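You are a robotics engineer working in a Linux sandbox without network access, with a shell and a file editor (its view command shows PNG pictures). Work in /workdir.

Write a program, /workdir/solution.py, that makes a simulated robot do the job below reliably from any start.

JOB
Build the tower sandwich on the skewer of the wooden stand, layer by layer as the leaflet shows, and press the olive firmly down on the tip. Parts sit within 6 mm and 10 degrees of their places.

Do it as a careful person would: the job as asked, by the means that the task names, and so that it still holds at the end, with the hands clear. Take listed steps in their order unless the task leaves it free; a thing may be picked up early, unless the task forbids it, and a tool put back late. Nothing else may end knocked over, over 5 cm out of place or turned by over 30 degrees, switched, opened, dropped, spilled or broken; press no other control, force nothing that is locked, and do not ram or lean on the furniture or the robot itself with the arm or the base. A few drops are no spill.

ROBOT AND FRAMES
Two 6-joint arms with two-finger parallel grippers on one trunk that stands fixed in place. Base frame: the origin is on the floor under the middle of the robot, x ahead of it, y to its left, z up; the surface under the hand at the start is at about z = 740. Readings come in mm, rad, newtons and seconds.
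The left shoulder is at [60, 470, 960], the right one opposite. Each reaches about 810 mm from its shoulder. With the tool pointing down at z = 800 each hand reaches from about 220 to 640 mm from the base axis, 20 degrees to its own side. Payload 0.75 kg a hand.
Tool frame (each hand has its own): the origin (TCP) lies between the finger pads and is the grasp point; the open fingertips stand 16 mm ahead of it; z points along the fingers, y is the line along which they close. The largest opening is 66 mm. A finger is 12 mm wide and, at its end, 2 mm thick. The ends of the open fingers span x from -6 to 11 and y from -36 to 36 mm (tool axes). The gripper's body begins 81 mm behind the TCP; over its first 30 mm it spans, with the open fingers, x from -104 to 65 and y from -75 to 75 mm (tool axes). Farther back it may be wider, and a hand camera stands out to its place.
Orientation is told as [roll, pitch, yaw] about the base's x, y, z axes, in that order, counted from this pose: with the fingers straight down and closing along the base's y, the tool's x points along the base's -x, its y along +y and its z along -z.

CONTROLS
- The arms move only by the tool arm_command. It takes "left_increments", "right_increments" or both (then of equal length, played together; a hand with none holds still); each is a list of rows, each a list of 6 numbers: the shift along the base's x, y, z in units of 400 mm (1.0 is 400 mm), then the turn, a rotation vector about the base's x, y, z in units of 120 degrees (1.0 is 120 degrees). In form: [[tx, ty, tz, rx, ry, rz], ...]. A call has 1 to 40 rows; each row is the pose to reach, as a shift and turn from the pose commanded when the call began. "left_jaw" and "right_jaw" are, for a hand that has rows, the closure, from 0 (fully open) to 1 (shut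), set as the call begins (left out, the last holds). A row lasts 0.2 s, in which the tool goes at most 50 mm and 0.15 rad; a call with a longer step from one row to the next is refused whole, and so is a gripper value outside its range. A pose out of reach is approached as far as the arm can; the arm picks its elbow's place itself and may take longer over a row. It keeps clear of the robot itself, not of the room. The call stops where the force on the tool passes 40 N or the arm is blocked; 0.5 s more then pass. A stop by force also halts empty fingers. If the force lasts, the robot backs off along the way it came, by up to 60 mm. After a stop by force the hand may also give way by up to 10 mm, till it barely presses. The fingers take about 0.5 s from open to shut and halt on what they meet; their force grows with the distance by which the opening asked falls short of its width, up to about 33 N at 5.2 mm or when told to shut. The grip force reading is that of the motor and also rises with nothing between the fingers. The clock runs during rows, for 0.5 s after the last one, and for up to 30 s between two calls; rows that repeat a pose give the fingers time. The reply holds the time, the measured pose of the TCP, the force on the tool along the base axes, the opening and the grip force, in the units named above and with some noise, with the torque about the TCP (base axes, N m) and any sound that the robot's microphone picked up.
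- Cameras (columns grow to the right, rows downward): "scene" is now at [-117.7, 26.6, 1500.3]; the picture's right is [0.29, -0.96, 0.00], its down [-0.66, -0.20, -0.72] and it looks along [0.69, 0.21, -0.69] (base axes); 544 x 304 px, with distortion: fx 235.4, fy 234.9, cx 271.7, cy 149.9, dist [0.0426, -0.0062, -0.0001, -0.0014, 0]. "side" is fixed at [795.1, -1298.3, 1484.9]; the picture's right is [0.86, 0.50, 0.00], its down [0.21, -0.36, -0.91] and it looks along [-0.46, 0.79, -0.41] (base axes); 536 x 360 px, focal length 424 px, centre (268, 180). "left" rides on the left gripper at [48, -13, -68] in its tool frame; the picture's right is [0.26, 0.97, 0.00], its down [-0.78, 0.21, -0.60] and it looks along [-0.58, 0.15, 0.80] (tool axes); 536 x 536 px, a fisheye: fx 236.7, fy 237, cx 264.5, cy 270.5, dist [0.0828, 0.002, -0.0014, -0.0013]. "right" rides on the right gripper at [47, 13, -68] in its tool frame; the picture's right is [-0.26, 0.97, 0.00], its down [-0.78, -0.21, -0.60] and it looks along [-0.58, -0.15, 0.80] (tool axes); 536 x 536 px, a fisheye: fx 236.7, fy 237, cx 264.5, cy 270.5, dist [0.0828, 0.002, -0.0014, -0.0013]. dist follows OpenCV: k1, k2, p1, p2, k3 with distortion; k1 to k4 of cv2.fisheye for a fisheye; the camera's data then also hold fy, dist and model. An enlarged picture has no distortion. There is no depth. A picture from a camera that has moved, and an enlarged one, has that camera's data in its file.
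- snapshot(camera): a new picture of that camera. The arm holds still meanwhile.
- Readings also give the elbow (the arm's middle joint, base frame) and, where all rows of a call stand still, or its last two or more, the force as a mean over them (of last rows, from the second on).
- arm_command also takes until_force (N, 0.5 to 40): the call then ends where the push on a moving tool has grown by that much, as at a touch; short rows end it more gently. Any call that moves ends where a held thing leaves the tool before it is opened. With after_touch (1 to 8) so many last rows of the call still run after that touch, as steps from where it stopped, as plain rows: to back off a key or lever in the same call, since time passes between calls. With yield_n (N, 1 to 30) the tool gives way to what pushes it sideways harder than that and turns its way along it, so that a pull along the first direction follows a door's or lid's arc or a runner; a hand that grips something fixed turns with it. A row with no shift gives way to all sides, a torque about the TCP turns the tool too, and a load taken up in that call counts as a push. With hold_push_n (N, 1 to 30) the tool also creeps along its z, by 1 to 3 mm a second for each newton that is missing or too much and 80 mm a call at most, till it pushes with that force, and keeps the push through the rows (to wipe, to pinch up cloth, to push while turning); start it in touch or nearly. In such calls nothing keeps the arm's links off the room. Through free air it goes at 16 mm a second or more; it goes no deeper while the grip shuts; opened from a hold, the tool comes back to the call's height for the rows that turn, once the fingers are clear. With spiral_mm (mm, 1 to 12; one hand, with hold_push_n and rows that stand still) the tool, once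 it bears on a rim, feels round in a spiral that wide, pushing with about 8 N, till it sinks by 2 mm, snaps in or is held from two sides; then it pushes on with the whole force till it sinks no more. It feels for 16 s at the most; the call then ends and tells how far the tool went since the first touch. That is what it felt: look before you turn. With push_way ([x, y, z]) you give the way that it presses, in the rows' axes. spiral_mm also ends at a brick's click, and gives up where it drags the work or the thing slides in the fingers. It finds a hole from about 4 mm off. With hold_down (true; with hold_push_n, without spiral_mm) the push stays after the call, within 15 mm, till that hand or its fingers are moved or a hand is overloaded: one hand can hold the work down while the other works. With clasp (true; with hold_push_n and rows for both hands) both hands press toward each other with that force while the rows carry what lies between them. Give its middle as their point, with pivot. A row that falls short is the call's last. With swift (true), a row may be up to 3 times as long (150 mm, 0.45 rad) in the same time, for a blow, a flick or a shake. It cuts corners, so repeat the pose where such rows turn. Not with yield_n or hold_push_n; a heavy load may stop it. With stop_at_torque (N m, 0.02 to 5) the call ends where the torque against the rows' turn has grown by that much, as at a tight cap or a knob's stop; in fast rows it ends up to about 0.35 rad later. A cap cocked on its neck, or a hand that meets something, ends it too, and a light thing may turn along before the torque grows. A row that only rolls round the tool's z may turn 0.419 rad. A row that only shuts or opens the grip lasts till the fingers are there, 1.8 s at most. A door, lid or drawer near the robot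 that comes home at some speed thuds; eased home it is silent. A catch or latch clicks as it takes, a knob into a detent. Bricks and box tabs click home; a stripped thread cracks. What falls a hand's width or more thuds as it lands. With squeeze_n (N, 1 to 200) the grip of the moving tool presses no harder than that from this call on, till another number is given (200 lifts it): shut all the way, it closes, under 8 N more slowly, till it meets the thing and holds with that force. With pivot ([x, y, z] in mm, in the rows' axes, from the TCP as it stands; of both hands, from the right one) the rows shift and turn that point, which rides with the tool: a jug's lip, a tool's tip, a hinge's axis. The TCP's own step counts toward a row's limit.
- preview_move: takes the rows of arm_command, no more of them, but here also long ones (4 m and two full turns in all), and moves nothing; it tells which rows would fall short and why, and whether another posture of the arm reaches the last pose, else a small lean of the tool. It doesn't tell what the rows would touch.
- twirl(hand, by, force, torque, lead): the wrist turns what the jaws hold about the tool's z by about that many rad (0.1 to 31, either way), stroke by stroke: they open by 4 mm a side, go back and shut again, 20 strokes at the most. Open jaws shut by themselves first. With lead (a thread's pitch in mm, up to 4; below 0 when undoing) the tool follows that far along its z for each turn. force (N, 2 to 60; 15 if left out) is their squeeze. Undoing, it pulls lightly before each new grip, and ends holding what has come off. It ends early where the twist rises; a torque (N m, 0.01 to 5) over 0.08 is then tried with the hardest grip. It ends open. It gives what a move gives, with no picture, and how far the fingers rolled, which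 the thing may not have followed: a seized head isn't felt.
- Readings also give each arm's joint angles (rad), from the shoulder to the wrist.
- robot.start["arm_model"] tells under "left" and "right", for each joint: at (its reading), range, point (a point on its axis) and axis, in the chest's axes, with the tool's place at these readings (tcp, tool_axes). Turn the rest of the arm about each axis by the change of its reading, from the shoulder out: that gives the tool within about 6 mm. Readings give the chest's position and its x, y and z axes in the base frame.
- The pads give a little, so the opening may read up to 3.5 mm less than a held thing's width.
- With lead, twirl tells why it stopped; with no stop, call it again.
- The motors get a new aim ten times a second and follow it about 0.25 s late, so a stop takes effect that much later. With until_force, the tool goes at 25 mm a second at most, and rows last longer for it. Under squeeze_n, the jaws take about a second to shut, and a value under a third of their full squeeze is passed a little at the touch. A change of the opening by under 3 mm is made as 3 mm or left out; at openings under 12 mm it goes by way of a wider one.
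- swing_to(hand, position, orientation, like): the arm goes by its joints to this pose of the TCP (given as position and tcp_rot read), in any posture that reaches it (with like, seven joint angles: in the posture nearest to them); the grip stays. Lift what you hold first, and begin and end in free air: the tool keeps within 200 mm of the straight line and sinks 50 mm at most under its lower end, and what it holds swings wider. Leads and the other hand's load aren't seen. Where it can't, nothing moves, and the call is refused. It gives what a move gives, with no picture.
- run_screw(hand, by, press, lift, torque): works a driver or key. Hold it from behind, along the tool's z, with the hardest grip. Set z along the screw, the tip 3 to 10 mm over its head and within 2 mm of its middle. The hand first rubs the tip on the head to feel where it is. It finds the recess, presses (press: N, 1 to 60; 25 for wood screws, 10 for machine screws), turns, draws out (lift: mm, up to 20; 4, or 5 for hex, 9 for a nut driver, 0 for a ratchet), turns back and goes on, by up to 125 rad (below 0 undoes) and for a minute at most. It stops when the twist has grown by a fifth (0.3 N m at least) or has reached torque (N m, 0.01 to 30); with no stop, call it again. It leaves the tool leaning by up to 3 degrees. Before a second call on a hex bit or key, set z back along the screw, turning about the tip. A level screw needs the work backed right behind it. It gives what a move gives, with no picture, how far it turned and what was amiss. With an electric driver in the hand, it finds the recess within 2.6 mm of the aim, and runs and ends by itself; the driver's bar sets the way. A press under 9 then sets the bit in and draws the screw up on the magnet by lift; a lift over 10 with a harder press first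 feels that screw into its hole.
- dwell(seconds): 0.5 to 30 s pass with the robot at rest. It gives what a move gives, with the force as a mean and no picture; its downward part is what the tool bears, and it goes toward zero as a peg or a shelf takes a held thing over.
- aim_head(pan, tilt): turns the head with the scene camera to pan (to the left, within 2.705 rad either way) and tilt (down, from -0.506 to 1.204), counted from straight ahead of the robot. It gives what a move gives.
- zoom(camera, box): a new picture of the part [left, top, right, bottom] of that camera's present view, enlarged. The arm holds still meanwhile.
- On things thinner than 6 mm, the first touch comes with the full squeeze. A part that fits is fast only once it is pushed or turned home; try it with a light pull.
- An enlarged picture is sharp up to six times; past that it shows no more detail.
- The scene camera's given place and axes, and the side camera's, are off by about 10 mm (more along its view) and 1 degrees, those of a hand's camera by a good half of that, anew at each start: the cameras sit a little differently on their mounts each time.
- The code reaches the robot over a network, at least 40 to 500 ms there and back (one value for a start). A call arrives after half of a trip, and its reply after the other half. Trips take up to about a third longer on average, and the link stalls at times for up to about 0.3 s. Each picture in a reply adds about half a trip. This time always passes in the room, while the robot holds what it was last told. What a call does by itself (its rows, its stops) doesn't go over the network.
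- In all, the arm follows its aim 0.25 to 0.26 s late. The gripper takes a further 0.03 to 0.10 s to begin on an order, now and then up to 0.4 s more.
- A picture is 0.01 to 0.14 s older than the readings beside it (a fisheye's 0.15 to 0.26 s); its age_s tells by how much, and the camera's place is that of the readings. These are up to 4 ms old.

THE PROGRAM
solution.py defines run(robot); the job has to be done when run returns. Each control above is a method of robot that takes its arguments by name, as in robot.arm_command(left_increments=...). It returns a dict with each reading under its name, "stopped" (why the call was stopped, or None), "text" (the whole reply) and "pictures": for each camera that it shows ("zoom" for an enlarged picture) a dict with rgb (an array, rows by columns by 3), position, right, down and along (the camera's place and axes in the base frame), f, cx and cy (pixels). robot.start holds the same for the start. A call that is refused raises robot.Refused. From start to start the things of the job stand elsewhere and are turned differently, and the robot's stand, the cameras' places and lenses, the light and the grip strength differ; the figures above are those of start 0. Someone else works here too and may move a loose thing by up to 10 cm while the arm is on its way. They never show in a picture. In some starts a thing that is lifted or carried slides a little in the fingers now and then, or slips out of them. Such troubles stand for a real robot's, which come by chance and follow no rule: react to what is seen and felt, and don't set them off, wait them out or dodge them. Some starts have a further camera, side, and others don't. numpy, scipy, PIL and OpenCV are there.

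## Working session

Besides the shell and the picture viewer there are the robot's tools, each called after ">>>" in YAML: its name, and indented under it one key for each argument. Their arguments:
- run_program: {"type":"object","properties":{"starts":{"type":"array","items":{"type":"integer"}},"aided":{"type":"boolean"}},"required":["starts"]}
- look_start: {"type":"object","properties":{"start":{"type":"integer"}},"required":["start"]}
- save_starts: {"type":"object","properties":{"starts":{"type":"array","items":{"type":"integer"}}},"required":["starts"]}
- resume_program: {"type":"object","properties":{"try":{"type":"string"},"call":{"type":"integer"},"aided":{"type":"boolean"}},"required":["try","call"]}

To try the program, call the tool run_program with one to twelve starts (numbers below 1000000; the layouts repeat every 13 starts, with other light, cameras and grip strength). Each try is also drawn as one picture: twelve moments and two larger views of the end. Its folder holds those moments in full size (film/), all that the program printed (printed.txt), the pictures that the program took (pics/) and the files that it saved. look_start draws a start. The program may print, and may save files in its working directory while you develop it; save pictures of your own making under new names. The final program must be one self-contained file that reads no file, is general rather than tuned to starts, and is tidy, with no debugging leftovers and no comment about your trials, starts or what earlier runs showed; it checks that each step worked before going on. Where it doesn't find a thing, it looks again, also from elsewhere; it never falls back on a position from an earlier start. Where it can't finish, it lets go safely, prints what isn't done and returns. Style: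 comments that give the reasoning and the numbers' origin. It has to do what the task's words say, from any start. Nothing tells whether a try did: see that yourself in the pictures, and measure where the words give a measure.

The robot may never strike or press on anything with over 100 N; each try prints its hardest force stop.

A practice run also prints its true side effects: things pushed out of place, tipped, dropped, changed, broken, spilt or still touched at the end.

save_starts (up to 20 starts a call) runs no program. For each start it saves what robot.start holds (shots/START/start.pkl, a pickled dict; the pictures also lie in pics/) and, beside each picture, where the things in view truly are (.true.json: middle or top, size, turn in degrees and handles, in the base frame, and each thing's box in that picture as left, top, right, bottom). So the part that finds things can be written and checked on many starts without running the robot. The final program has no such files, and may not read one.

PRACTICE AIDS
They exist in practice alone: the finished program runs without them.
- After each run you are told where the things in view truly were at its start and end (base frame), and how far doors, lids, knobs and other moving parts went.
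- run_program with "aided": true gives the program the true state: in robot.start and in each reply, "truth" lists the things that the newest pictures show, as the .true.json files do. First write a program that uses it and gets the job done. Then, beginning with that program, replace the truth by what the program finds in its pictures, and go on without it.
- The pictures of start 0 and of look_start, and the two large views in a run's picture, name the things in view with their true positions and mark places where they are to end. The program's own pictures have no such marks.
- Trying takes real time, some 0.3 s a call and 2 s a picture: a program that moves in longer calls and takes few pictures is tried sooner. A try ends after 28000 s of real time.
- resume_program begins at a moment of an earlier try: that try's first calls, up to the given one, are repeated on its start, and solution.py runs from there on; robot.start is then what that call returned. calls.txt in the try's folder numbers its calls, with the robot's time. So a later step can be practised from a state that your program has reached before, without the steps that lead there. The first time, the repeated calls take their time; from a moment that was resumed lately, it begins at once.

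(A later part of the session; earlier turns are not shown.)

```bash
cd /workdir && cat dev/parts/p5_calib.py dev/parts/p6_table.py dev/parts/p7_grips.py
```

```text
# ---------------------------------------------------------------- calibration

SCENE_SPREAD = np.array([12, 12, 12, 0.02, 0.02, 0.02])  # the scene camera's likely error


def top_of(piece):
    return mouth_of(piece.kind, piece.frame, piece.middle + UP)


def viewpoints(arm, marks, boxes, count):
    """Clear postures, as unlike each other as may be, from which many holes can be seen."""
    draw = np.random.default_rng(0).uniform
    spots = np.c_[draw(260, 640, 2500), draw(-430, 600, 2500), draw(850, 1080, 2500)]
    heading = np.arctan2(*(spots - arm.chain.shoulder).T[1::-1])
    tools = pose(leaning(heading + draw(-1.5, 1.5, 2500), draw(-0.3, 0.85, 2500)), spots)
    angles = arm.angles_for(tools)
    usable = arm.slack(angles) > 0.1
    tools, angles = tools[usable], angles[usable]
    in_tool = place(np.linalg.inv(tools), marks) - arm.mount[:3, 3]
    in_view = angle_between(in_tool, arm.mount[:3, 2]) < 0.95
    # The fingers hide what lies to the sides, ahead of the line to their tips.
    in_view &= (np.abs(in_tool[..., 1]) < 0.25 * np.linalg.norm(in_tool, axis=-1)) | (
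        in_tool[..., 0] > -0.4 * in_tool[..., 2])
    seen = np.sum(in_view & (np.linalg.norm(in_tool, axis=-1) < 420), axis=1)
    seen[arm.clearance(boxes, angles) < 55] = 0  # the readings may be 30 mm off as yet
    good = np.flatnonzero(seen >= min(6, np.sort(seen)[-4 * count]))
    features = np.c_[angles[good] * [1.5, 2, 2, 1, 1.5, 0.7], tools[good, 2, 3] / 150]
    chosen = [np.argmax(seen[good])]
    while len(chosen) < count:
        apart = np.linalg.norm(features[:, None] - features[chosen], axis=2)
        chosen.append(np.argmax(apart.min(axis=1)))
    tour, here = [], arm.angles
    while chosen:
        nearest = min(chosen, key=lambda i: np.abs(angles[good[i]] - here).sum())
        chosen.remove(nearest)
        tour.append(tools[good[nearest]])
        here = angles[good[nearest]]
    return tour


def match_holes(picture, blobs, pieces, marks, search):
    """Pairs (blob, mark). With `search`, the camera's aim may be far off and is found first."""
    if not blobs:
        return []
    rays = picture.rays(np.array([blob.hole for blob in blobs]))
    wanted = unit(marks - picture.frame[:3, 3])
    alike = np.array([[blob.colour_cost(piece.kind) < 12 for piece in pieces] for blob in blobs])
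    turns, gate = [np.eye(3)], 0.012
    if search:
        near = alike & (angle_between(rays[:, None], wanted) < 0.25)
        turns += [from_rotvec(np.cross(rays[i], wanted[j])) for i, j in np.argwhere(near)]
        gate = 0.08
    tables = [np.where(alike, angle_between((rays @ r.T)[:, None], wanted), 9) for r in turns]
    best = min(tables, key=lambda table: np.minimum(table.min(axis=1), gate).sum())
    return [(blobs[i], j) for i, j in enumerate(best.argmin(axis=1))
            if best[i, j] < gate and best[:, j].argmin() == i]


def calibrate(arms, views, mosaic, pieces):
    """Fit the arms' errors so that all pictures agree on where the pieces' holes are.

    `views` holds each arm's pictures. Returns the scene camera's error, and for each arm
    how many sightings agree with the result.
    """
    first_marks = np.array([top_of(piece) for piece in pieces])
    level = np.array([piece.tilt < 0.05 for piece in pieces])
    scene_rays = mosaic.bearings(np.array([piece.blob.hole for piece in pieces]))
    holes = {id(p): [b for b in find_blobs(p, least=110) if b.area < 7000 and b.hole is not None
                     and p.shows(b.hole[None], 15)[0]] for group in views for p in group}
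    spread = np.r_[Arm.SPREAD, Arm.SPREAD, SCENE_SPREAD, [20, 20, 8] * len(pieces)]
    size = len(Arm.SPREAD)

    def unpack(x):
        x = x * spread
        return (x[:2 * size].reshape(2, size), x[2 * size:2 * size + 6],
                first_marks + x[2 * size + 6:].reshape(-1, 3))

    def misses(x):
        errors, scene, marks = unpack(x)
        # A hole's middle is found to a quarter of a fisheye's pixel, or 1 mrad.
        groups = []
        for arm, own, (angles, given, number, mark, rays) in zip(arms, errors, sightings):
            frames = (arm.correction(angles, own) @ given @ arm.mount_error(own))[number]
            local = np.einsum("ni,nij->nj", marks[mark] - frames[:, :3, 3], frames[:, :3, :3])
            groups.append((unit(local) - rays) / 0.001)
        frame = nudged(mosaic.given, scene)
        groups.append((unit((marks - frame[:3, 3]) @ frame[:3, :3]) - scene_rays) / 0.0005)
        # Level pieces lie on the board or the table, whose heights are known.
        return groups + [(marks - first_marks)[level, 2:] / 0.4]

    def residuals(x, trust):
        return np.concatenate([(m * t).ravel() for m, t in zip(misses(x), trust)] + [x])

    x = np.zeros(len(spread))
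    for search, scales in ((True, (60, 30, 12)), (True, (20, 8, 4)), (False, (6, 3)),
                           (False, (3, 2.5, 2.5))):
        sightings = []
        for group in views:
            rows = [(number, mark, picture.bearings(blob.hole)[0])
                    for number, picture in enumerate(group) for blob, mark in
                    match_holes(picture, holes[id(picture)], pieces, unpack(x)[2], search)]
            if len(rows) < 10:
                return np.zeros(6), [0, 0]
            sightings.append((np.array([p.angles for p in group]),
                              np.array([p.given for p in group]), *map(np.array, zip(*rows))))
        for scale in scales:
            trust = [1 / (1 + np.sum(m ** 2, axis=1, keepdims=True) / scale ** 2)
                     for m in misses(x)]
            trust = [t * min(1, 4 / scale) for t in trust]
            x = least_squares(residuals, x, args=(trust,), max_nfev=3).x
        for arm, errors, group in zip(arms, unpack(x)[0], views):
            arm.errors = errors
            for picture in group:
                arm.relocate(picture)
    global DEV; DEV = (unpack(x), misses(x), sightings)  # DEV
    return unpack(x)[1], [np.sum(np.linalg.norm(m, axis=1) < 3) for m in misses(x)[:2]]


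# ---------------------------------------------------------------- the table

def strongest_edge(grey, picture, origin, heading, offsets, half_length, sweep, height):
    """Search lines on the table, across `heading`, for a fall in brightness along it.

    Returns the best heading for each offset and the median fall along that line.
    """
    falls = []
    headings = heading + np.arange(-sweep, sweep + 1e-6, 0.005)
    for angle in headings:
        ahead, along = turn(2, angle).T[:2]
        grid = (np.r_[origin[:2], height] + offsets[:, None, None] * ahead
                + np.linspace(-half_length, half_length, 41)[:, None] * along)
        before, after = (picture.sample(picture.project((grid + side * ahead).reshape(-1, 3))
                                        .reshape(len(offsets), -1, 2), grey) for side in (-2, 2))
        falls.append(np.median(before - after, axis=1))
    return headings[np.argmax(falls, axis=0)], np.max(falls, axis=0)


def find_board(mosaic, inside):
    """The board as a box: going out from a point on it, the first long fall in brightness."""
    grey, middle, yaw, halves = mosaic.smooth.mean(axis=2), np.r_[inside[:2], 0], 0.0, []
    white = np.percentile(grey, 90)
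    for quarter, half_length in ((0, 250), (1, 110)):
        reach = []
        for heading in (yaw + quarter * np.pi / 2, yaw + quarter * np.pi / 2 + np.pi):
            offsets = np.arange(20.0, 640)
            headings, falls = strongest_edge(grey, mosaic, middle, heading, offsets, half_length,
                                             0 if reach or quarter else 0.15, BOARD_Z)
            first = np.argmax(falls > min(0.1 * white, 0.7 * falls.max()))
            best = first + np.argmax(falls[first:first + 12])
            reach.append(offsets[best])
            if not quarter and len(reach) == 1:
                yaw = headings[best]
        middle = middle + turn(2, yaw)[:, quarter] * (reach[0] - reach[1]) / 2
        halves.append(sum(reach) / 2)
    return Box(*middle[:2], yaw, *halves, 0, BOARD_Z)


def find_leaflet(mosaic, blobs):
    """The leaflet as boxes, from the tower printed in its middle and its lower edge."""
    towers = [b for b in blobs if b.area > 2500 and b.window[0].start < 15]
    if not towers:
        return []
    tower = max(towers, key=lambda blob: blob.area)
    rim = mosaic.on_level(np.argwhere(tower.mask)[:, ::-1] + tower.corner, TABLE_Z)
    foot = rim[rim[:, 0] < rim[:, 0].min() + 20].mean(axis=0)
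    offsets = np.arange(5.0, 70)
    headings, falls = strongest_edge(mosaic.smooth.mean(axis=2), mosaic, foot, np.pi, offsets,
                                     170, 0.5, TABLE_Z)
    yaw = headings[np.argmax(falls)] - np.pi
    back = turn(2, yaw)[:, 0]
    foot = foot - back * offsets[np.argmax(falls)]
    # A tent card 430 mm wide and 300 mm high whose face leans back by 100 mm: five steps.
    return [Box(*(foot + back * 110)[:2], yaw, 110 - 20 * step, 220, 0, TABLE_Z + 60 * (step + 1))
            for step in range(5)]


def grain_of(mosaic, stand):
    """Heading of the wood's grain: the lines along which the disc's brightness is most even."""
    span = np.arange(-62.0, 63)
    offsets = np.stack(np.meshgrid(span, span), axis=-1).reshape(-1, 2)
    offsets = offsets[np.linalg.norm(offsets, axis=1) < 62]
    pixels = mosaic.project(np.c_[stand + offsets, np.full(len(offsets), PLATE_TOP)])
    skewer = mosaic.project([(*stand, PLATE_TOP), (*stand, TIP_Z)])
    across = unit(skewer[1] - skewer[0])[::-1] * [1, -1]
    wood = np.abs((pixels - skewer[0]) @ across) > 7
    offsets, values = offsets[wood], mosaic.sample(pixels[wood]).mean(axis=1)
    headings, contrasts = np.radians(np.arange(0, 180, 0.5)), []
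    for heading in headings:
        line = np.round(offsets @ [-np.sin(heading), np.cos(heading)] / 2).astype(int) + 31
        means = np.bincount(line, values) / np.maximum(np.bincount(line), 1)
        contrasts.append(np.var(means[line]))
    return headings[np.argmax(contrasts)]


def sight_skewer(picture, stand, foot, leeway):
    """Where a close picture shows the skewer: a level direction across the line of sight, the
    skewer's offset from `stand` along it, and how clear that is (0 to 1).

    Chrome mirrors the room, so only its shape tells: a shaft 5 mm thick, down to `foot`,
    that narrows over its last 8 mm to a flat of 2.2 mm.
    """
    across = unit(np.cross(np.r_[stand, 0] - picture.frame[:3, 3], UP))
    pitch = 0.1
    offsets = np.arange(-leeway - 4, leeway + 4, pitch)
    depths = np.arange(1.5, min(TIP_Z - foot, 50), 0.25)
    grid = np.r_[stand, TIP_Z] + offsets[:, None] * across - depths[:, None, None] * UP
    pixels = picture.project(grid.reshape(-1, 3))
    grey = picture.sample(pixels.reshape(len(depths), -1, 2), picture.smooth).mean(axis=2)
    # Averaging along the shaft keeps its edges and blurs the print and grain behind it.
    slope = ndimage.gaussian_filter(np.log(grey + 20), (2, 1), order=(0, 1)) / pitch
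    edges = np.tanh(np.abs(slope) / 0.2) * picture.shows(pixels, 2).reshape(grey.shape)
    halves = np.minimum(1.1 + 1.4 * depths / 8, 2.5)
    middles = np.arange(-leeway, leeway, pitch / 2)

    def along(side, outside=0.0):
        return np.array([np.interp(middles + side * (half + outside), offsets, row)
                         for half, row in zip(halves, edges)])

    # An outline is an edge with calm outside it; that tells it from the streaks within.
    weights = np.where(depths < 9, 2.0, 1.0)
    scores = sum(np.average(along(side) - 0.7 * along(side, 0.7), axis=0, weights=weights)
                 for side in (-1, 1)) / 2
    scores = ndimage.gaussian_filter1d(scores, 2)
    return across[:2], middles[np.argmax(scores)], scores.max()


# ---------------------------------------------------------------- choosing a grip

PINCH = np.array([2.7, 0, 10])  # the point between the pads at which a piece's middle is held
FINGERTIP = np.array([[-2.2, 0, 15.7], [7.7, 0, 15.7]])  # the corners of a finger's end
# A lean is the angle between the fingers and a piece's hole. At 0.87 rad the block on the hand's
# back passes the skewer by 9 mm while the hand camera is still 17 mm over the board.
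BEST_LEAN = 0.87
THREADING_LEANS = (BEST_LEAN, 0.94, 1.0, 0.78, 0.65, 1.2, 1.4)
CARRYING_LEANS = (BEST_LEAN, 0.94, 1.0, 0.78, 0.65, 0.5, 0.3, 0.1, -0.2, -0.5, -0.75)
HOVER = 45  # the hand looks at a piece from this far over the pose in which it grips it

# A way to grip: `frame` is the piece's pose, turned about its hole to face the hand.
Grip = namedtuple("Grip", "cost arm lean frame")


def hand_on(kind, lean):
    """Tool pose in a piece's frame. The fingertips end 2 mm short of the piece's underside,
    so that they touch neither the board nor the layer below."""
    rotation = leaning(0, lean)
    depth = -((FINGERTIP - PINCH) @ rotation[2]).min()
    return pose(rotation, max(0, depth + 2 - kind.height / 2) * UP - rotation @ PINCH)


def opening_for(kind):
    return min(kind.width + 14, WIDEST)


def raised(tool, height):
    """The pose (or stack) lifted as steeply as the open fingers can pass a piece's sides."""
    closing = tool[..., :3, 1]
    return pose(tool[..., :3, :3], tool[..., :3, 3] + height * unit(UP - closing * closing[..., 2:]))


def path_costs(arm, paths, ground, things, opening):
    """Cost of each of some paths (poses along the second axis); infinite if it can't be run.

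    The fingertips are meant to come near the `ground`, but should keep off the `things`.
    """
    angles = arm.angles_for(paths)
    slack = arm.slack(angles).min(axis=1)
    costs = np.where(slack > 0, 2 * np.maximum(1 - slack / 0.3, 0) ** 2, np.inf)
    usable = np.flatnonzero(slack > 0)
    if len(usable):
        room = arm.clearance(things, angles[usable], opening, table=False).min(axis=1)
        free = (room > 2) & (arm.clearance(ground, angles[usable], opening).min(axis=1) > 1.2)
        costs[usable] += np.where(free, 5 * np.maximum(1 - room / 12, 0) ** 2, np.inf)
    return costs


def grips_on(arm, piece, leans, ground, things):
    """The ways in which an arm can grip a piece where it lies."""
    if is_square(piece.kind):  # by two sides; closing, the jaws turn it by what they are askew
        turns = [(side * np.pi / 2 + skew, 60 * skew ** 2)
                 for side in range(4) for skew in (0, -0.1, 0.1, -0.2, 0.2, -0.3, 0.3)]
    else:
        turns = [(heading, 0) for heading in np.radians(np.arange(0, 360, 7.5))]
    ends = [piece.frame]
    if piece.tilt > 1 and piece.kind is not OLIVE:  # on its side, either end may come up
        ends.append(piece.frame @ pose(turn(0, np.pi)))
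    frames = np.array([end @ pose(turn(2, heading)) for end in ends for heading, _ in turns])
    handicaps = np.array([handicap for _ in ends for _, handicap in turns])
    # With the jaws closing aslant, one finger would push the piece along the board.
    handicaps = handicaps + 10 * frames[:, 2, 1] ** 2
    grips = []
    for lean in leans:
        tools = frames @ hand_on(piece.kind, lean)
        paths = np.stack([raised(tools, height) for height in (0, 12, 27, HOVER)], axis=1)
        costs = path_costs(arm, paths, ground, things, opening_for(piece.kind))
        costs += handicaps + 4 * abs(lean - BEST_LEAN)
        grips += [Grip(cost, arm, lean, frame) for cost, frame in zip(costs, frames) if cost < np.inf]
    return grips
```

```bash
cd /workdir && cat dev/parts/p8_job.py; cat dev/e6.py; cat dev/rec.py; cat dev/load.py; cat dev/build.sh
```

```text
# ---------------------------------------------------------------- the job

SQUEEZE = 5  # N; soft food keeps a dent from about 7 N on


def upright(x, y, z, heading=0.0):
    return pose(turn(2, heading), (x, y, z))


def heading_of(frame):
    return np.arctan2(frame[1, 0], frame[0, 0])


class Job:
    def __init__(self, robot):
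        self.link = Link(robot)
        self.arms = [Arm(self.link, "left"), Arm(self.link, "right")]
        self.scene_error = np.zeros(6)
        self.stand = None  # x, y of the skewer
        self.grain = 0.0  # heading of the stand's wood grain, to which the squares are laid
        self.board = None
        self.leaflet = []
        self.pieces = []  # those that lie about
        self.layers = []  # kinds on the skewer

    # What is in the way

    @property
    def stack_top(self):
        return PLATE_TOP + sum(kind.height for kind in self.layers)

    def tower(self):
        found, top = [post(*self.stand, PLATE.width / 2, PLATE_TOP)], PLATE_TOP
        for kind in self.layers:
            top += kind.height
            found.append(post(*self.stand, np.linalg.norm(vertices(kind)[:, :2], axis=1).max(), top))
        return found

    def loose(self, without=None):
        return self.leaflet + [box_around(piece) for piece in self.pieces if piece is not without]

    def things(self, without=None):
        # The skewer counts thicker than it is, as a knock at its tip would topple the stand.
        return self.loose(without) + self.tower() + [post(*self.stand, 12, TIP_Z + 5)]

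    def boxes(self):
        return [self.board] + self.things()

    # Looking

    def parking(self, arm):
        """Before its own shoulder and high up, a hand hides nothing of the table."""
        return pose(leaning(0, 0.3), (300, arm.sign * 520, 1120))

    def park(self, arm):
        if np.linalg.norm(gap(arm.tool, self.parking(arm))[:3]) > 40:
            arm.travel(self.parking(arm), self.boxes(), rest=0)

    def clear_view(self):
        """Lift the hands over the height of skewer and leaflet, wherever those are, and park."""
        for arm in self.arms:
            arm.glide(shifted(arm.tool, UP * max(1090 - arm.tool[2, 3], 0)), rest=0)
        for arm in self.arms:
            arm.travel(self.parking(arm), [Box(500, 100, 0, 400, 700, 0, TIP_Z + 20)], rest=0)
        eye = np.array(self.link.robot.start["pictures"]["scene"]["position"])
        ahead = np.array([470, np.mean(WORK_Y), BOARD_Z]) - eye
        self.link.command("aim_head", pan=0.0, tilt=float(np.arctan2(-ahead[2], ahead[0])))
        self.link.command("dwell", seconds=0.5)

    def overview(self):
        """The table, stitched from six enlarged parts of the scene camera's view."""
        wide = self.link.picture("scene")
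        tiles = []
        xs, ys = np.array([WORK_X[0], 480, WORK_X[1]]), np.linspace(*WORK_Y, 4)
        for i in range(2):
            for j in range(3):
                corners = wide.project([(x, y, BOARD_Z) for x in xs[i:i + 2] for y in ys[j:j + 2]])
                low = np.maximum(corners.min(axis=0) - 3, 0)
                high = np.minimum(corners.max(axis=0) + 3, wide.size)
                tiles.append(self.link.picture("scene", np.r_[low, high]))
        return stitch(wide, tiles)

    def read_table(self, mosaic):
        """Bring stand, leaflet and loose pieces up to date from an overview."""
        mosaic.frame = nudged(mosaic.given, self.scene_error)
        blobs = find_blobs(mosaic, least=200)
        white = np.percentile(mosaic.rgb.mean(axis=2), 90)
        big = [blob for blob in blobs if blob.depth.max() > 55]
        if not big:
            raise Trouble("the stand isn't to be seen")
        stand = max(big, key=lambda blob: blob.depth.max())
        deepest = np.unravel_index(stand.depth.argmax(), stand.depth.shape)[::-1] + stand.corner
        middle = mosaic.on_level(deepest, PLATE_TOP - PLATE.height / 2)[0]
        self.stand = fit_pose(PLATE, upright(*middle), [Outline(stand, middle)],
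                              [20, 20, 0.1, 1e-3, 1e-3, 1e-3])[0][:2, 3]
        if not self.layers:
            self.board = find_board(mosaic, self.stand)
            self.leaflet = find_leaflet(mosaic, blobs)
            self.grain = grain_of(mosaic, self.stand)
        small = [blob for blob in blobs if blob.area < 6000 and not (self.leaflet and sideways(
            self.leaflet[:1], mosaic.on_level(blob.middle, TABLE_Z)[0])[0] < 0)]
        wanted = RECIPE[len(self.layers):]
        found = identify(small, wanted, white, self.board)
        # The tower hides what lies behind it; that is taken to lie where it was last seen.
        missing = Counter(wanted) - Counter(piece.kind for piece in found)
        shade = np.argwhere(stand.mask)[::7, ::-1] + stand.corner
        for piece in self.pieces:
            hidden = np.linalg.norm(shade - mosaic.project(piece.middle), axis=1).min() < 25
            if hidden and missing[piece.kind] and all(
                    np.linalg.norm(piece.middle - other.middle) > 20 for other in found):
                missing[piece.kind] -= 1
                found.append(piece)
        self.pieces = found
        note("table", self.stand, np.degrees(self.grain), len(found), [k.name for k in +missing])  # DEV

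    def survey(self):
        for arm in self.arms:
            self.park(arm)
        self.read_table(self.overview())

    def prepare(self):
        self.clear_view()
        mosaic = self.overview()
        self.read_table(mosaic)
        marked = [p for p in self.pieces if p.blob.hole is not None and p.tilt < 0.7]
        views = []
        for arm in self.arms:
            views.append([])
            for tool in viewpoints(arm, np.array([top_of(p) for p in marked]), self.boxes(), 12):
                arm.travel(tool, self.boxes(), margin=50)
                views[-1].append(arm.look())
            self.park(arm)
        self.scene_error, agreeing = calibrate(self.arms, views, mosaic, marked)
        self.read_table(mosaic)
        note("agreeing", agreeing, np.array(self.board), np.array(self.leaflet[:1]))  # DEV
        for a in self.arms: note(a.errors * np.r_[[1000] * 10, [1] * 4, [1000] * 3])  # DEV

    # Planning

    def threading(self, arm, kind, hand):
        """Cost and heading of the best way down the skewer, for a hand placed so on a piece."""
        headings = np.radians(np.arange(-180, 180, 3.0))
        levels = np.linspace(TIP_Z + 30, self.stack_top, 10) + kind.height / 2
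        frames = pose(turn(2, headings[:, None] + 0 * levels), np.c_[[self.stand] * 10, levels])
        paths = frames @ hand
        paths = np.concatenate([paths, paths[:, -1:] @ pose(np.eye(3), -40 * UP)], axis=1)
        costs = path_costs(arm, paths, [self.board] + self.tower(),
                           self.loose() + [post(*self.stand, 2.5, TIP_Z)], opening_for(kind))
        if is_square(kind):  # the leaflet shows the squares' sides in line
            costs += (((headings - self.grain + np.pi / 4) % (np.pi / 2) - np.pi / 4) / 0.03) ** 2
        return costs.min(), headings[np.argmin(costs)]

    def direct_grips(self, piece, arms, things):
        """Grips with which the piece can go straight onto the skewer, best first."""
        grips = []
        for arm in arms:
            for lean in THREADING_LEANS:
                cost = self.threading(arm, piece.kind, hand_on(piece.kind, lean))[0]
                if cost < np.inf:
                    grips += [grip._replace(cost=grip.cost + cost)
                              for grip in grips_on(arm, piece, [lean], [self.board], things)]
        return sorted(grips, key=lambda grip: grip.cost)

    # Picking up

    def in_hand(self, arm, held, picture=None):
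        """The held piece, measured anew; its pose is in the tool frame."""
        if arm.reading("width") < held.kind.width - 8:
            raise Trouble(f"the {held.kind.name} has slipped out of the fingers")
        tool = arm.tool
        piece = Piece(held.kind, tool @ held.frame)
        picture = picture or arm.look(piece.middle, held.kind.width * 0.7 + 12)
        picture.frame = np.linalg.inv(tool) @ picture.frame
        outline = outline_of(picture, held, 12)
        # Between the pads it can slide along them and swing about their line, but little else.
        frame, misfit = fit_pose(held.kind, held.frame, [outline], [3, 0.7, 3, 0.05, 0.3, 0.05])
        picture.frame = tool @ picture.frame
        note("  in hand", gap(held.frame, frame) * [1, 1, 1, 57.3, 57.3, 57.3], "%.2f" % misfit, "width", arm.reading("width"), arm.reading("gripper_force"))  # DEV
        return Piece(held.kind, frame)

    def take(self, piece, grip):
        """Grip a piece and lift it. Returns it with its pose in the tool frame."""
        arm, kind = grip.arm, piece.kind
        hand = hand_on(kind, grip.lean)
        things = self.things(without=piece)
        arm.travel(raised(grip.frame @ hand, HOVER), self.boxes(), opening=opening_for(kind))
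        seen, outlines = piece, []
        for height in (14, 4):
            picture = arm.look(seen.middle, kind.width * 0.7 + 12)
            outlines.append(outline_of(picture, seen, 12))
            frame, misfit = explain(kind, outlines, self.board)
            note("  locate", frame[:3, 3], frame[:3, 3] - seen.middle, frame[:3, 2], "%.2f" % misfit)  # DEV
            seen = Piece(kind, frame)
            grips = grips_on(arm, seen, [grip.lean], [self.board], things)
            if not grips:
                raise Trouble(f"the {kind.name} can't be gripped as planned")
            grip = min(grips, key=lambda other: other.cost + 20 * np.linalg.norm(
                gap(arm.tool, other.frame @ hand)[3:]))
            arm.glide(raised(grip.frame @ hand, height))
        arm.glide(grip.frame @ hand)
        note("  at grip", gap(grip.frame @ hand, arm.tool) * [1, 1, 1, 57.3, 57.3, 57.3])  # DEV
        arm.follow([], rest=7, opening=0, squeeze_n=SQUEEZE)
        frame = np.linalg.inv(arm.tool) @ grip.frame
        frame[1, 3] = 0  # the jaws have centred it
        self.pieces.remove(piece)
        held = self.in_hand(arm, Piece(kind, frame))
        arm.load = np.array([[*held.middle, 0.6 * kind.width]])
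        arm.glide(raised(arm.tool, HOVER))
        return self.in_hand(arm, held)

    # Threading

    def thread(self, arm, held):
        kind = held.kind
        arm.load = np.zeros((0, 4))
        cost, heading = self.threading(arm, kind, np.linalg.inv(held.frame))
        if cost == np.inf:
            raise Trouble(f"the {kind.name} sits awry in the fingers")
        arm.load = np.array([[*held.middle, 0.6 * kind.width]])

        def tool_at(skewer, underside):
            return upright(*skewer, underside + kind.height / 2, heading) @ np.linalg.inv(held.frame)

        skewer, sightings = self.stand, []
        aside = turn(2, heading)[:2, 1] * 45
        aside *= max((-1, 1), key=lambda side: arm.slack(arm.angles_for(
            tool_at(skewer + side * aside, TIP_Z + 30))))
        arm.travel(tool_at(skewer + aside, TIP_Z + 30), self.boxes())
        for last in (False, True):
            picture = arm.look(np.r_[skewer, TIP_Z - 15], 30)
            sightings.append(sight_skewer(picture, skewer, self.stack_top + 3, 8))
            held = self.in_hand(arm, held)
            if not last:
                arm.glide(tool_at(skewer, TIP_Z + 18))
        across, offsets, clarity = map(np.array, zip(*sightings))
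        skewer = skewer + np.linalg.solve(across, offsets)
        note("  skewer", skewer - self.stand, offsets, clarity, "heading %.0f" % np.degrees(heading))  # DEV
        for level in (8, 3, -3, -12, -25):
            arm.glide(tool_at(skewer, TIP_Z + level), stride=6)
            note("  level", level, gap(tool_at(skewer, TIP_Z + level), arm.tool) * [1, 1, 1, 57.3, 57.3, 57.3], arm.reading("force"))  # DEV
            if level in (3, -25):
                self.in_hand(arm, held)
        start, end = TIP_Z - 25, self.stack_top + 6
        for level in list(np.linspace(start, end, int((start - end) / 25) + 2)[1:]) + [self.stack_top + 0.5]:
            arm.glide(tool_at(skewer, level), stride=8, rest=1)
            note("  level %.0f" % level, gap(tool_at(skewer, level), arm.tool) * [1, 1, 1, 57.3, 57.3, 57.3], arm.reading("force"))  # DEV
        arm.look(np.r_[skewer, self.stack_top], 50)  # DEV
        arm.follow([], rest=4, opening=opening_for(kind))
        arm.load = np.zeros((0, 4))
        self.layers.append(kind)
        arm.glide(arm.tool @ pose(np.eye(3), -40 * UP))
        arm.look(np.r_[skewer, self.stack_top], 50)  # DEV

    def add_layer(self):
        kind = RECIPE[len(self.layers)]
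        self.survey()
        choices = [(grip, piece) for piece in self.pieces if piece.kind is kind
                   for grip in self.direct_grips(piece, self.arms, self.things(piece))[:1]]
        grip, piece = min(choices, key=lambda choice: choice[0].cost)
        note("LAYER", len(self.layers) + 1, str(piece), "tilt %.2f" % piece.tilt, grip.arm.side, "lean", grip.lean, "cost %.1f" % grip.cost, "heading %.0f" % np.degrees(heading_of(grip.frame)))  # DEV
        self.thread(grip.arm, self.take(piece, grip))

def run(robot):
    job=Job(robot); job.prepare()
    for i in range(3): job.add_layer()
    job.survey()


# ---- DEV recorder
import pickle, traceback, time
np.set_printoptions(precision=2, suppress=True, linewidth=200)
class Rec:
    def __init__(s, robot):
        s._r = robot; s.start = robot.start; s.Refused = robot.Refused; s.log = []
    def __getattr__(s, name):
        def f(**kw):
            r = getattr(s._r, name)(**kw)
            c = {k: v for k, v in r.items()}
            if c.get("pictures"):
                c["pictures"] = {k: dict(v, rgb=cv2.imencode(".png", v["rgb"])[1]) for k, v in c["pictures"].items()}
            s.log.append((name, kw, c))
            if r.get("stopped"): print("  [call %d %s stopped: %s]" % (len(s.log), name, r["stopped"]))
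            return r
        return f
_run = run
def run(robot):
    global REC
    REC = r = Rec(robot)
    try: _run(r)
    except Exception: traceback.print_exc(file=__import__("sys").stdout)
    finally: pickle.dump(dict(start=robot.start, log=r.log), open("rec.pkl", "wb"))
def note(*a):
    print("%4d" % len(REC.log), *a)
import glob,pickle,sys,json,os,time
_src=''.join(open(f).read() for f in sorted(glob.glob('/workdir/dev/parts/p*.py')))
open('/tmp/joined.py','w').write(_src)
exec(compile(_src,'/tmp/joined.py','exec'))
np.set_printoptions(precision=2,suppress=True,linewidth=220)
def save(img,name='m'): cv2.imwrite(f'/workdir/dev/out/{name}.png',np.clip(img,0,255).astype(np.uint8)[...,::-1] if img.ndim==3 else np.clip(img,0,255).astype(np.uint8))
def truth(s):
    seen={}
    for f in glob.glob(f'/workdir/shots/{s%13}/pics/*.true.json'):
        for t in json.load(open(f))['things']: seen[(t['name'],tuple(t['centre']))]=t
    return list(seen.values())
class Replay:
    """serves the recorded replies in order"""
    class Refused(Exception): pass
    def __init__(s,run):
        d=pickle.load(open(f'/workdir/runs/{run}/rec.pkl','rb')); s.start=d['start']; s.log=d['log']; s.i=0
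    def reply(s,i):
        r=dict(s.log[i][2])
        if r.get('pictures'): r['pictures']={k:dict(v,rgb=cv2.imdecode(v['rgb'],1)) for k,v in r['pictures'].items()}
        return r
    def __getattr__(s,name):
        def f(**kw):
            if s.i>=len(s.log): raise EOFError
            assert s.log[s.i][0]==name,(s.i,s.log[s.i][0],name)
            s.i+=1; return s.reply(s.i-1)
        return f
def offline(run,n=12):
    """calibrated job from a recording, without replaying the moves"""
    rp=Replay(run); job=Job(rp); link=job.link; views=[[],[]]; scene=[]
    for i,(name,kw,r) in enumerate(rp.log):
        if name in('snapshot','zoom'):
            r=rp.reply(i); cam=kw['camera']; P=Picture(list(r['pictures'].values())[0],link.tints[cam]); P.index=i
            if cam=='scene':
                if len(scene)<7: scene.append(P)
            elif name=='snapshot':
                k=cam=='right'; P.angles=job.arms[k].chain.from_readings(last[cam+'_joint angles'])
                if len(views[k])<n: views[k].append(P)
                if len(views[1])==n: break
        if 'left_position' in r: last=r
    mosaic=stitch(scene[0],scene[1:]); job.read_table(mosaic); marked=[p for p in job.pieces if p.blob.hole is not None and p.tilt<.7]
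    job.scene_error,job.agree=calibrate(job.arms,views,mosaic,marked); job.read_table(mosaic); job.views,job.mosaic,job.rp=views,mosaic,rp
    return job
def note(*a): print(*a)
#!/bin/bash
# build.sh [experiment.py] : dev build with recorder;  build.sh final : clean build
cd /workdir
if [ "$1" = final ]; then cat dev/parts/p*.py | grep -v '# DEV$' > solution.py
else cat dev/parts/p*.py $1 dev/rec.py > solution.py; fi
python3 -m py_compile solution.py
```

```bash
cd /workdir && cat runs/008_start3/printed.txt; ls runs/008_start3/pics | tr '\n' ' '; sed -n 60,150p runs/008_start3/calls.txt | cut -c1-150; cat dev/mont.py
```

```text
  13 table [444.41  75.3 ] 87.0 19 []
  63 table [448.5   93.09] 87.5 19 []
  63 agreeing [np.int64(59), np.int64(57)] [457.5   92.13   0.01 159.   438.     0.   752.  ] []
  63 [  2.03   2.54   1.85   7.48  10.97  -3.78   0.78   5.48   6.22 -20.88  -1.6   -1.88   0.93  10.67  -4.82   0.16   0.95]
  63 [ -4.48   0.49   1.78  29.18 -11.49  24.4   -0.12   1.16  16.8   11.64   0.53  -1.99  -1.16  -2.36  -7.56  11.15  10.86]
  70 table [448.51  93.08] 87.5 19 []
  70 LAYER 1 large toast at (503, 516, 758) tilt 0.00 left lean 0.87 cost 0.3 heading -65
  72   locate [504.15 516.56 758.14] [0.86 0.75 0.13] [ 0. -0.  1.] 0.22
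  74   locate [504.15 516.58 758.2 ] [0.   0.02 0.06] [-0.  0.  1.] 0.24
  76   at grip [ 0.41  0.17  0.16 -0.06  0.14 -0.01]
  78   in hand [-3.13  1.88  7.82  2.44 -3.44  1.59] 1.36 width 47.5 3.1
  80   in hand [-0.4   0.36  1.02 -1.42 -0.85 -1.18] 1.21 width 47.5 2.9
  83   in hand [-0.44  0.03 -0.33 -0.13  0.01 -0.11] 1.48 width 47.5 3.3
  86   in hand [ 0.48 -0.3   0.37  0.39  0.01  0.17] 1.45 width 47.5 3.2
  86   skewer [0.52 0.27] [-0.45 -0.2 ] [0.75 0.6 ] heading -3
  87   level 8 [ 0.1   0.31  1.82 -0.51 -0.35  0.05] [2.0, -2.5, 5.0]
  88   level 3 [-0.48 -0.79 -2.83  0.15  0.08  0.07] [-3.6, 8.2, -0.9]
  89   in hand [-0.01  0.64 -0.2   0.15 -0.05  0.2 ] 1.48 width 47.5 2.9
  90   level -3 [-0.57 -0.69  1.08  0.39  0.01 -0.26] [1.3, -4.3, 3.8]
  91   level -12 [ 0.05 -0.5   5.39 -0.51 -0.37  0.03] [0.6, -3.9, 7.2]
  92   level -25 [-0.62  1.29 -1.63  0.04  0.11 -0.13] [0.3, -2.7, 6.5]
  93   in hand [ -2.09   0.41  -3.43   0.41 -29.11  -0.19] 2.08 width 47.5 2.8
  94   level 948 [-0.25  0.46 -1.06 -0.04  0.25  0.23] [1.3, -2.1, 5.8]
  95   level 924 [ 0.23  1.11  0.45  0.22 -0.32  0.32] [0.7, -1.9, 4.7]
  96   level 899 [-0.48  0.16 -1.2   0.03  0.06 -0.24] [0.1, -2.2, 5.3]
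  97   level 875 [ 0.1  -0.01  1.29  0.02 -0.03 -0.03] [0.7, -2.6, 5.1]
  98   level 851 [-0.59  1.29 -0.19  0.01 -0.08 -0.06] [1.4, -3.2, 4.7]
  99   level 826 [-0.88 -0.31 -1.61 -0.2   0.18 -0.17] [0.3, -1.6, 4.5]
 100   level 802 [-0.39  0.88  1.61  0.27  0.01  0.19] [-0.6, 0.6, 3.1]
 101   level 778 [ 0.43 -0.37  2.61 -0.45 -0.3   0.15] [-5.4, 5.4, 6.1]
 102   level 772 [ 0.85 -0.3   2.24 -0.05 -0.32 -0.02] [-6.1, 7.7, 8.4]
 114 table [448.54  93.08] 87.5 18 []
 114 LAYER 2 chicken patty at (535, 220, 758) tilt 0.00 left lean 0.87 cost 0.2 heading -91
 116   locate [536.77 220.26 758.55] [1.33 0.19 0.05] [ 0. -0.  1.] 0.79
 118   locate [536.92 220.32 758.62] [0.15 0.06 0.07] [ 0. -0.  1.] 1.85
 120   at grip [-0.85 -0.24 -0.92 -0.1  -0.27  0.1 ]
 122   in hand [ 0.69  0.46  0.93 -2.14  6.31  2.97] 2.37 width 52.2 3.5
 124   in hand [ 0.6   0.25  0.33  0.72 -2.56 -1.24] 2.32 width 51.8 3.9
 127   in hand [-1.58  0.55  1.18  1.91 -3.1  -1.32] 2.06 width 52.0 3.5
 130   in hand [ 1.04  0.28  0.83  0.83  3.09 -0.97] 2.92 width 52.0 4.1
 130   skewer [ 0.82 -0.  ] [-0.8 -0.8] [0.94 0.68] heading -111
 131   level 8 [-0.35 -1.09 -2.84  0.13  0.08 -0.19] [18.8, -8.9, 1.5]
 132   level 3 [ 0.03  0.2  -0.03  0.15 -0.    0.01] [18.3, -9.4, 0.1]
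 133   in hand [ 0.43  0.16  0.96  0.37  1.81 -0.27] 2.79 width 52.0 3.6
 134   level -3 [-1.32  0.77  0.22 -0.01  0.24  0.17] [5.3, -3.3, 4.2]
 135   level -12 [-0.16 -0.15  4.34 -0.43 -0.41  0.02] [2.4, -0.4, 4.9]
 136   level -25 [-0.33 -1.17  0.44 -0.28 -0.01 -0.02] [-3.9, 2.6, 2.7]
 137   in hand [ 1.35 -0.33 -0.17  0.57  2.97 -0.5 ] 2.77 width 51.8 4.0
 138   level 949 [-0.23 -0.73  2.13 -0.07  0.01  0.21] [4.7, -4.5, 5.9]
 139   level 926 [ 0.27 -0.09  1.94 -0.26 -0.46 -0.09] [4.8, -3.7, 5.1]
 140   level 904 [-0.51 -0.16  1.46 -0.29  0.02 -0.02] [5.1, -3.2, 5.4]
 141   level 881 [-0.48  0.15  0.17 -0.02  0.04  0.29] [6.3, -3.1, 6.7]
 142   level 858 [-0.82  0.79 -0.81  0.2   0.09 -0.02] [-0.3, -0.7, 5.4]
 143   level 836 [-0.85  0.91  0.29  0.27 -0.1  -0.14] [6.0, -2.6, 6.0]
 144   level 813 [-0.27 -0.19  0.9  -0.13  0.24  0.14] [-7.3, 4.5, 6.9]
  [call 145 arm_command stopped: stopped in row 4 (left hand): the held thing left the tool; the commanded pose is now the measured one]
Traceback (most recent call last):
  File "solution.py", line 1431, in run
    try: _run(r)
         ~~~~^^^
  File "solution.py", line 1407, in run
    for i in range(3): job.add_layer()
                       ~~~~~~~~~~~~~^^
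  File "solution.py", line 1403, in add_layer
    self.thread(grip.arm, self.take(piece, grip))
    ~~~~~~~~~~~^^^^^^^^^^^^^^^^^^^^^^^^^^^^^^^^^^
  File "solution.py", line 1387, in thread
    arm.glide(tool_at(skewer, level), stride=8, rest=1)
    ~~~~~~~~~^^^^^^^^^^^^^^^^^^^^^^^^^^^^^^^^^^^^^^^^^^
  File "solution.py", line 767, in glide
    raise Trouble(f"the {self.side} arm was stopped: {stopped}")
<run_path>.Trouble: the left arm was stopped: stopped in row 4 (left hand): the held thing left the tool; the commanded pose is now the measured one
000_left.json 000_left.png 000_right.json 000_right.png 000_scene.json 000_scene.png 000_side.json 000_side.png 009_scene.json 009_scene.png 010_zoom.json 010_zoom.png 011_zoom.json 011_zoom.png 012_zoom.json 012_zoom.png 013_zoom.json 013_zoom.png 014_zoom.json 014_zoom.png 015_zoom.json 015_zoom.png 018_left.json 018_left.png 020_left.json 020_left.png 023_left.json 023_left.png 025_left.json 025_left.png 028_left.json 028_left.png 031_left.json 031_left.png 033_left.json 033_left.png 036_left.json 036_left.png 038_left.json 038_left.png 041_left.json 041_left.png 043_left.json 043_left.png 046_left.json 046_left.png 050_right.json 050_right.png 053_right.json 053_right.png 055_right.json 055_right.png 058_right.json 058_right.png 060_right.json 060_right.png 063_right.json 063_right.png 065_right.json 065_right.png 068_right.json 068_right.png 070_right.json 070_right.png 073_right.json 073_right.png 076_right.json 076_right.png 078_right.json 078_right.png 081_scene.json 081_scene.png 082_zoom.json 082_zoom.png 083_zoom.json 083_zoom.png 084_zoom.json 084_zoom.png 085_zoom.json 085_zoom.png 086_zoom.json 086_zoom.png 087_zoom.json 087_zoom.png 090_zoom.json 090_zoom.png 092_zoom.json 092_zoom.png 097_zoom.json 097_zoom.png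 099_zoom.json 099_zoom.png 102_zoom.json 102_zoom.png 103_zoom.json 103_zoom.png 105_zoom.json 105_zoom.png 106_zoom.json 106_zoom.png 109_zoom.json 109_zoom.png 114_zoom.json 114_zoom.png 125_zoom.json 125_zoom.png 129_zoom.json 129_zoom.png 131_scene.json 131_scene.png 132_zoom.json 132_zoom.png 133_zoom.json 133_zoom.png 134_zoom.json 134_zoom.png 135_zoom.json 135_zoom.png 136_zoom.json 136_zoom.png 137_zoom.json 137_zoom.png 139_zoom.json 139_zoom.png 142_zoom.json 142_zoom.png 146_zoom.json 146_zoom.png 148_zoom.json 148_zoom.png 151_zoom.json 151_zoom.png 152_zoom.json 152_zoom.png 154_zoom.json 154_zoom.png 155_zoom.json 155_zoom.png 158_zoom.json 158_zoom.png 162_zoom.json 162_zoom.png 60 129.6 s snapshot
61 133.5 s arm_command
62 133.8 s snapshot
63 139.4 s arm_command
64 144.5 s snapshot
65 144.8 s zoom
66 145.1 s zoom
67 145.4 s zoom
68 145.7 s zoom
69 146.1 s zoom
70 146.4 s zoom
71 155.0 s arm_command
72 155.2 s zoom
73 157.1 s arm_command
74 157.3 s zoom
75 159.1 s arm_command
76 160.6 s arm_command
77 163.7 s arm_command
78 163.8 s zoom
79 165.9 s arm_command
80 166.1 s zoom
81 173.3 s arm_command
82 173.5 s zoom
83 173.9 s zoom
84 176.2 s arm_command
85 176.4 s zoom
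86 176.7 s zoom
87 178.7 s arm_command
88 180.4 s arm_command
89 180.6 s zoom
90 182.2 s arm_command
91 183.9 s arm_command
92 186.1 s arm_command
93 186.2 s zoom
94 188.0 s arm_command
95 189.6 s arm_command
96 191.2 s arm_command
97 192.8 s arm_command
98 194.5 s arm_command
99 196.2 s arm_command
100 197.7 s arm_command
101 199.6 s arm_command
102 200.9 s arm_command
103 201.1 s zoom
104 203.3 s arm_command
105 205.2 s arm_command
106 205.4 s zoom
107 212.6 s arm_command
108 212.8 s snapshot
109 213.2 s zoom
110 213.5 s zoom
111 213.8 s zoom
112 214.1 s zoom
113 214.4 s zoom
114 214.8 s zoom
115 223.5 s arm_command
116 223.7 s zoom
117 225.6 s arm_command
118 225.8 s zoom
119 227.5 s arm_command
120 229.0 s arm_command
121 232.2 s arm_command
122 232.3 s zoom
123 234.9 s arm_command
124 235.1 s zoom
125 240.7 s arm_command
126 240.8 s zoom
127 241.2 s zoom
128 243.2 s arm_command
129 243.4 s zoom
130 243.7 s zoom
131 245.7 s arm_command
132 247.2 s arm_command
133 247.4 s zoom
134 249.1 s arm_command
135 250.8 s arm_command
136 252.7 s arm_command
137 252.9 s zoom
138 254.6 s arm_command
139 256.4 s arm_command
140 258.1 s arm_command
141 259.8 s arm_command
142 261.3 s arm_command
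143 262.8 s arm_command
144 264.3 s arm_command
145 266.3 s arm_command
import sys
from PIL import Image, ImageDraw
import os
def mont(files,out,cols=3,size=536,rot=False):
    n=len(files); rows=(n+cols-1)//cols
    ims=[Image.open(f).convert('RGB') for f in files]
    H=max(int(im.height*size/im.width) for im in ims)
    W=Image.new('RGB',(size*cols,H*rows))
    for i,(f,im) in enumerate(zip(files,ims)):
        im=im.resize((size,int(im.height*size/im.width)),Image.LANCZOS)
        if rot: im=im.rotate(180)
        d=ImageDraw.Draw(im); d.rectangle([0,0,110,12],fill=(0,0,0)); d.text((2,1),os.path.basename(f)[:-4],fill=(255,255,0))
        W.paste(im,((i%cols)*size,(i//cols)*H))
    W.save(out)
if __name__=='__main__':
    a=sys.argv[1:]; cols=3; size=536; rot=False
    while a[0].startswith('-'):
        if a[0]=='-c': cols=int(a[1]); a=a[2:]
        elif a[0]=='-s': size=int(a[1]); a=a[2:]
        elif a[0]=='-r': rot=True; a=a[1:]
    mont(a,'/workdir/dev/out/m.png',cols,size,rot)
```

View /workdir/runs/008_start3/film.png

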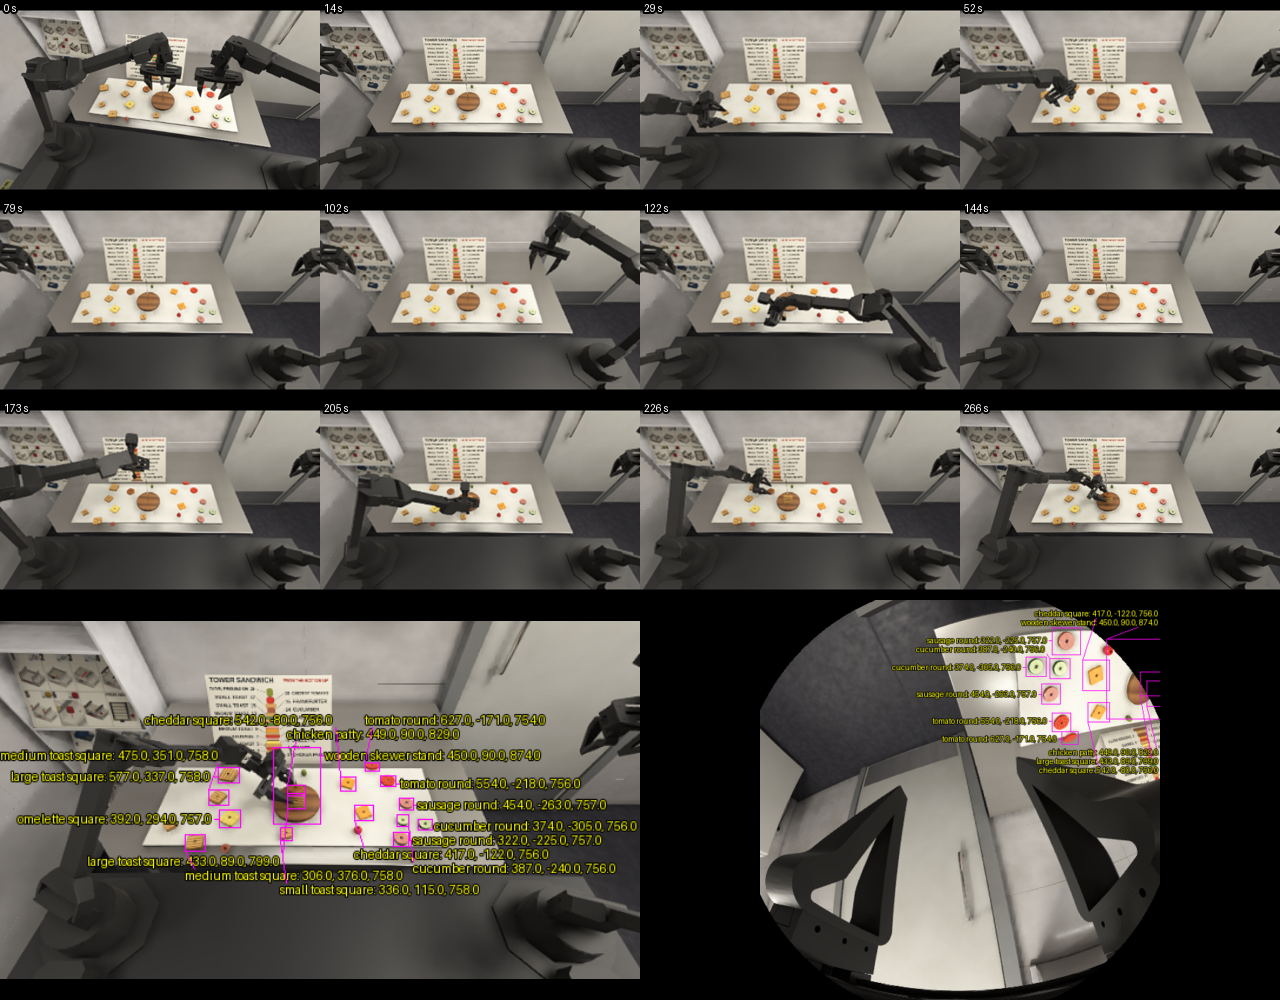

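```bash
cd /workdir/runs/008_start3/pics && python3 /workdir/dev/mont.py -c 4 -s 340 -r 090_zoom.png 092_zoom.png 097_zoom.png 099_zoom.png 102_zoom.png 103_zoom.png 105_zoom.png 106_zoom.png 109_zoom.png 114_zoom.png 125_zoom.png 129_zoom.png
```

```text
(no output)
```

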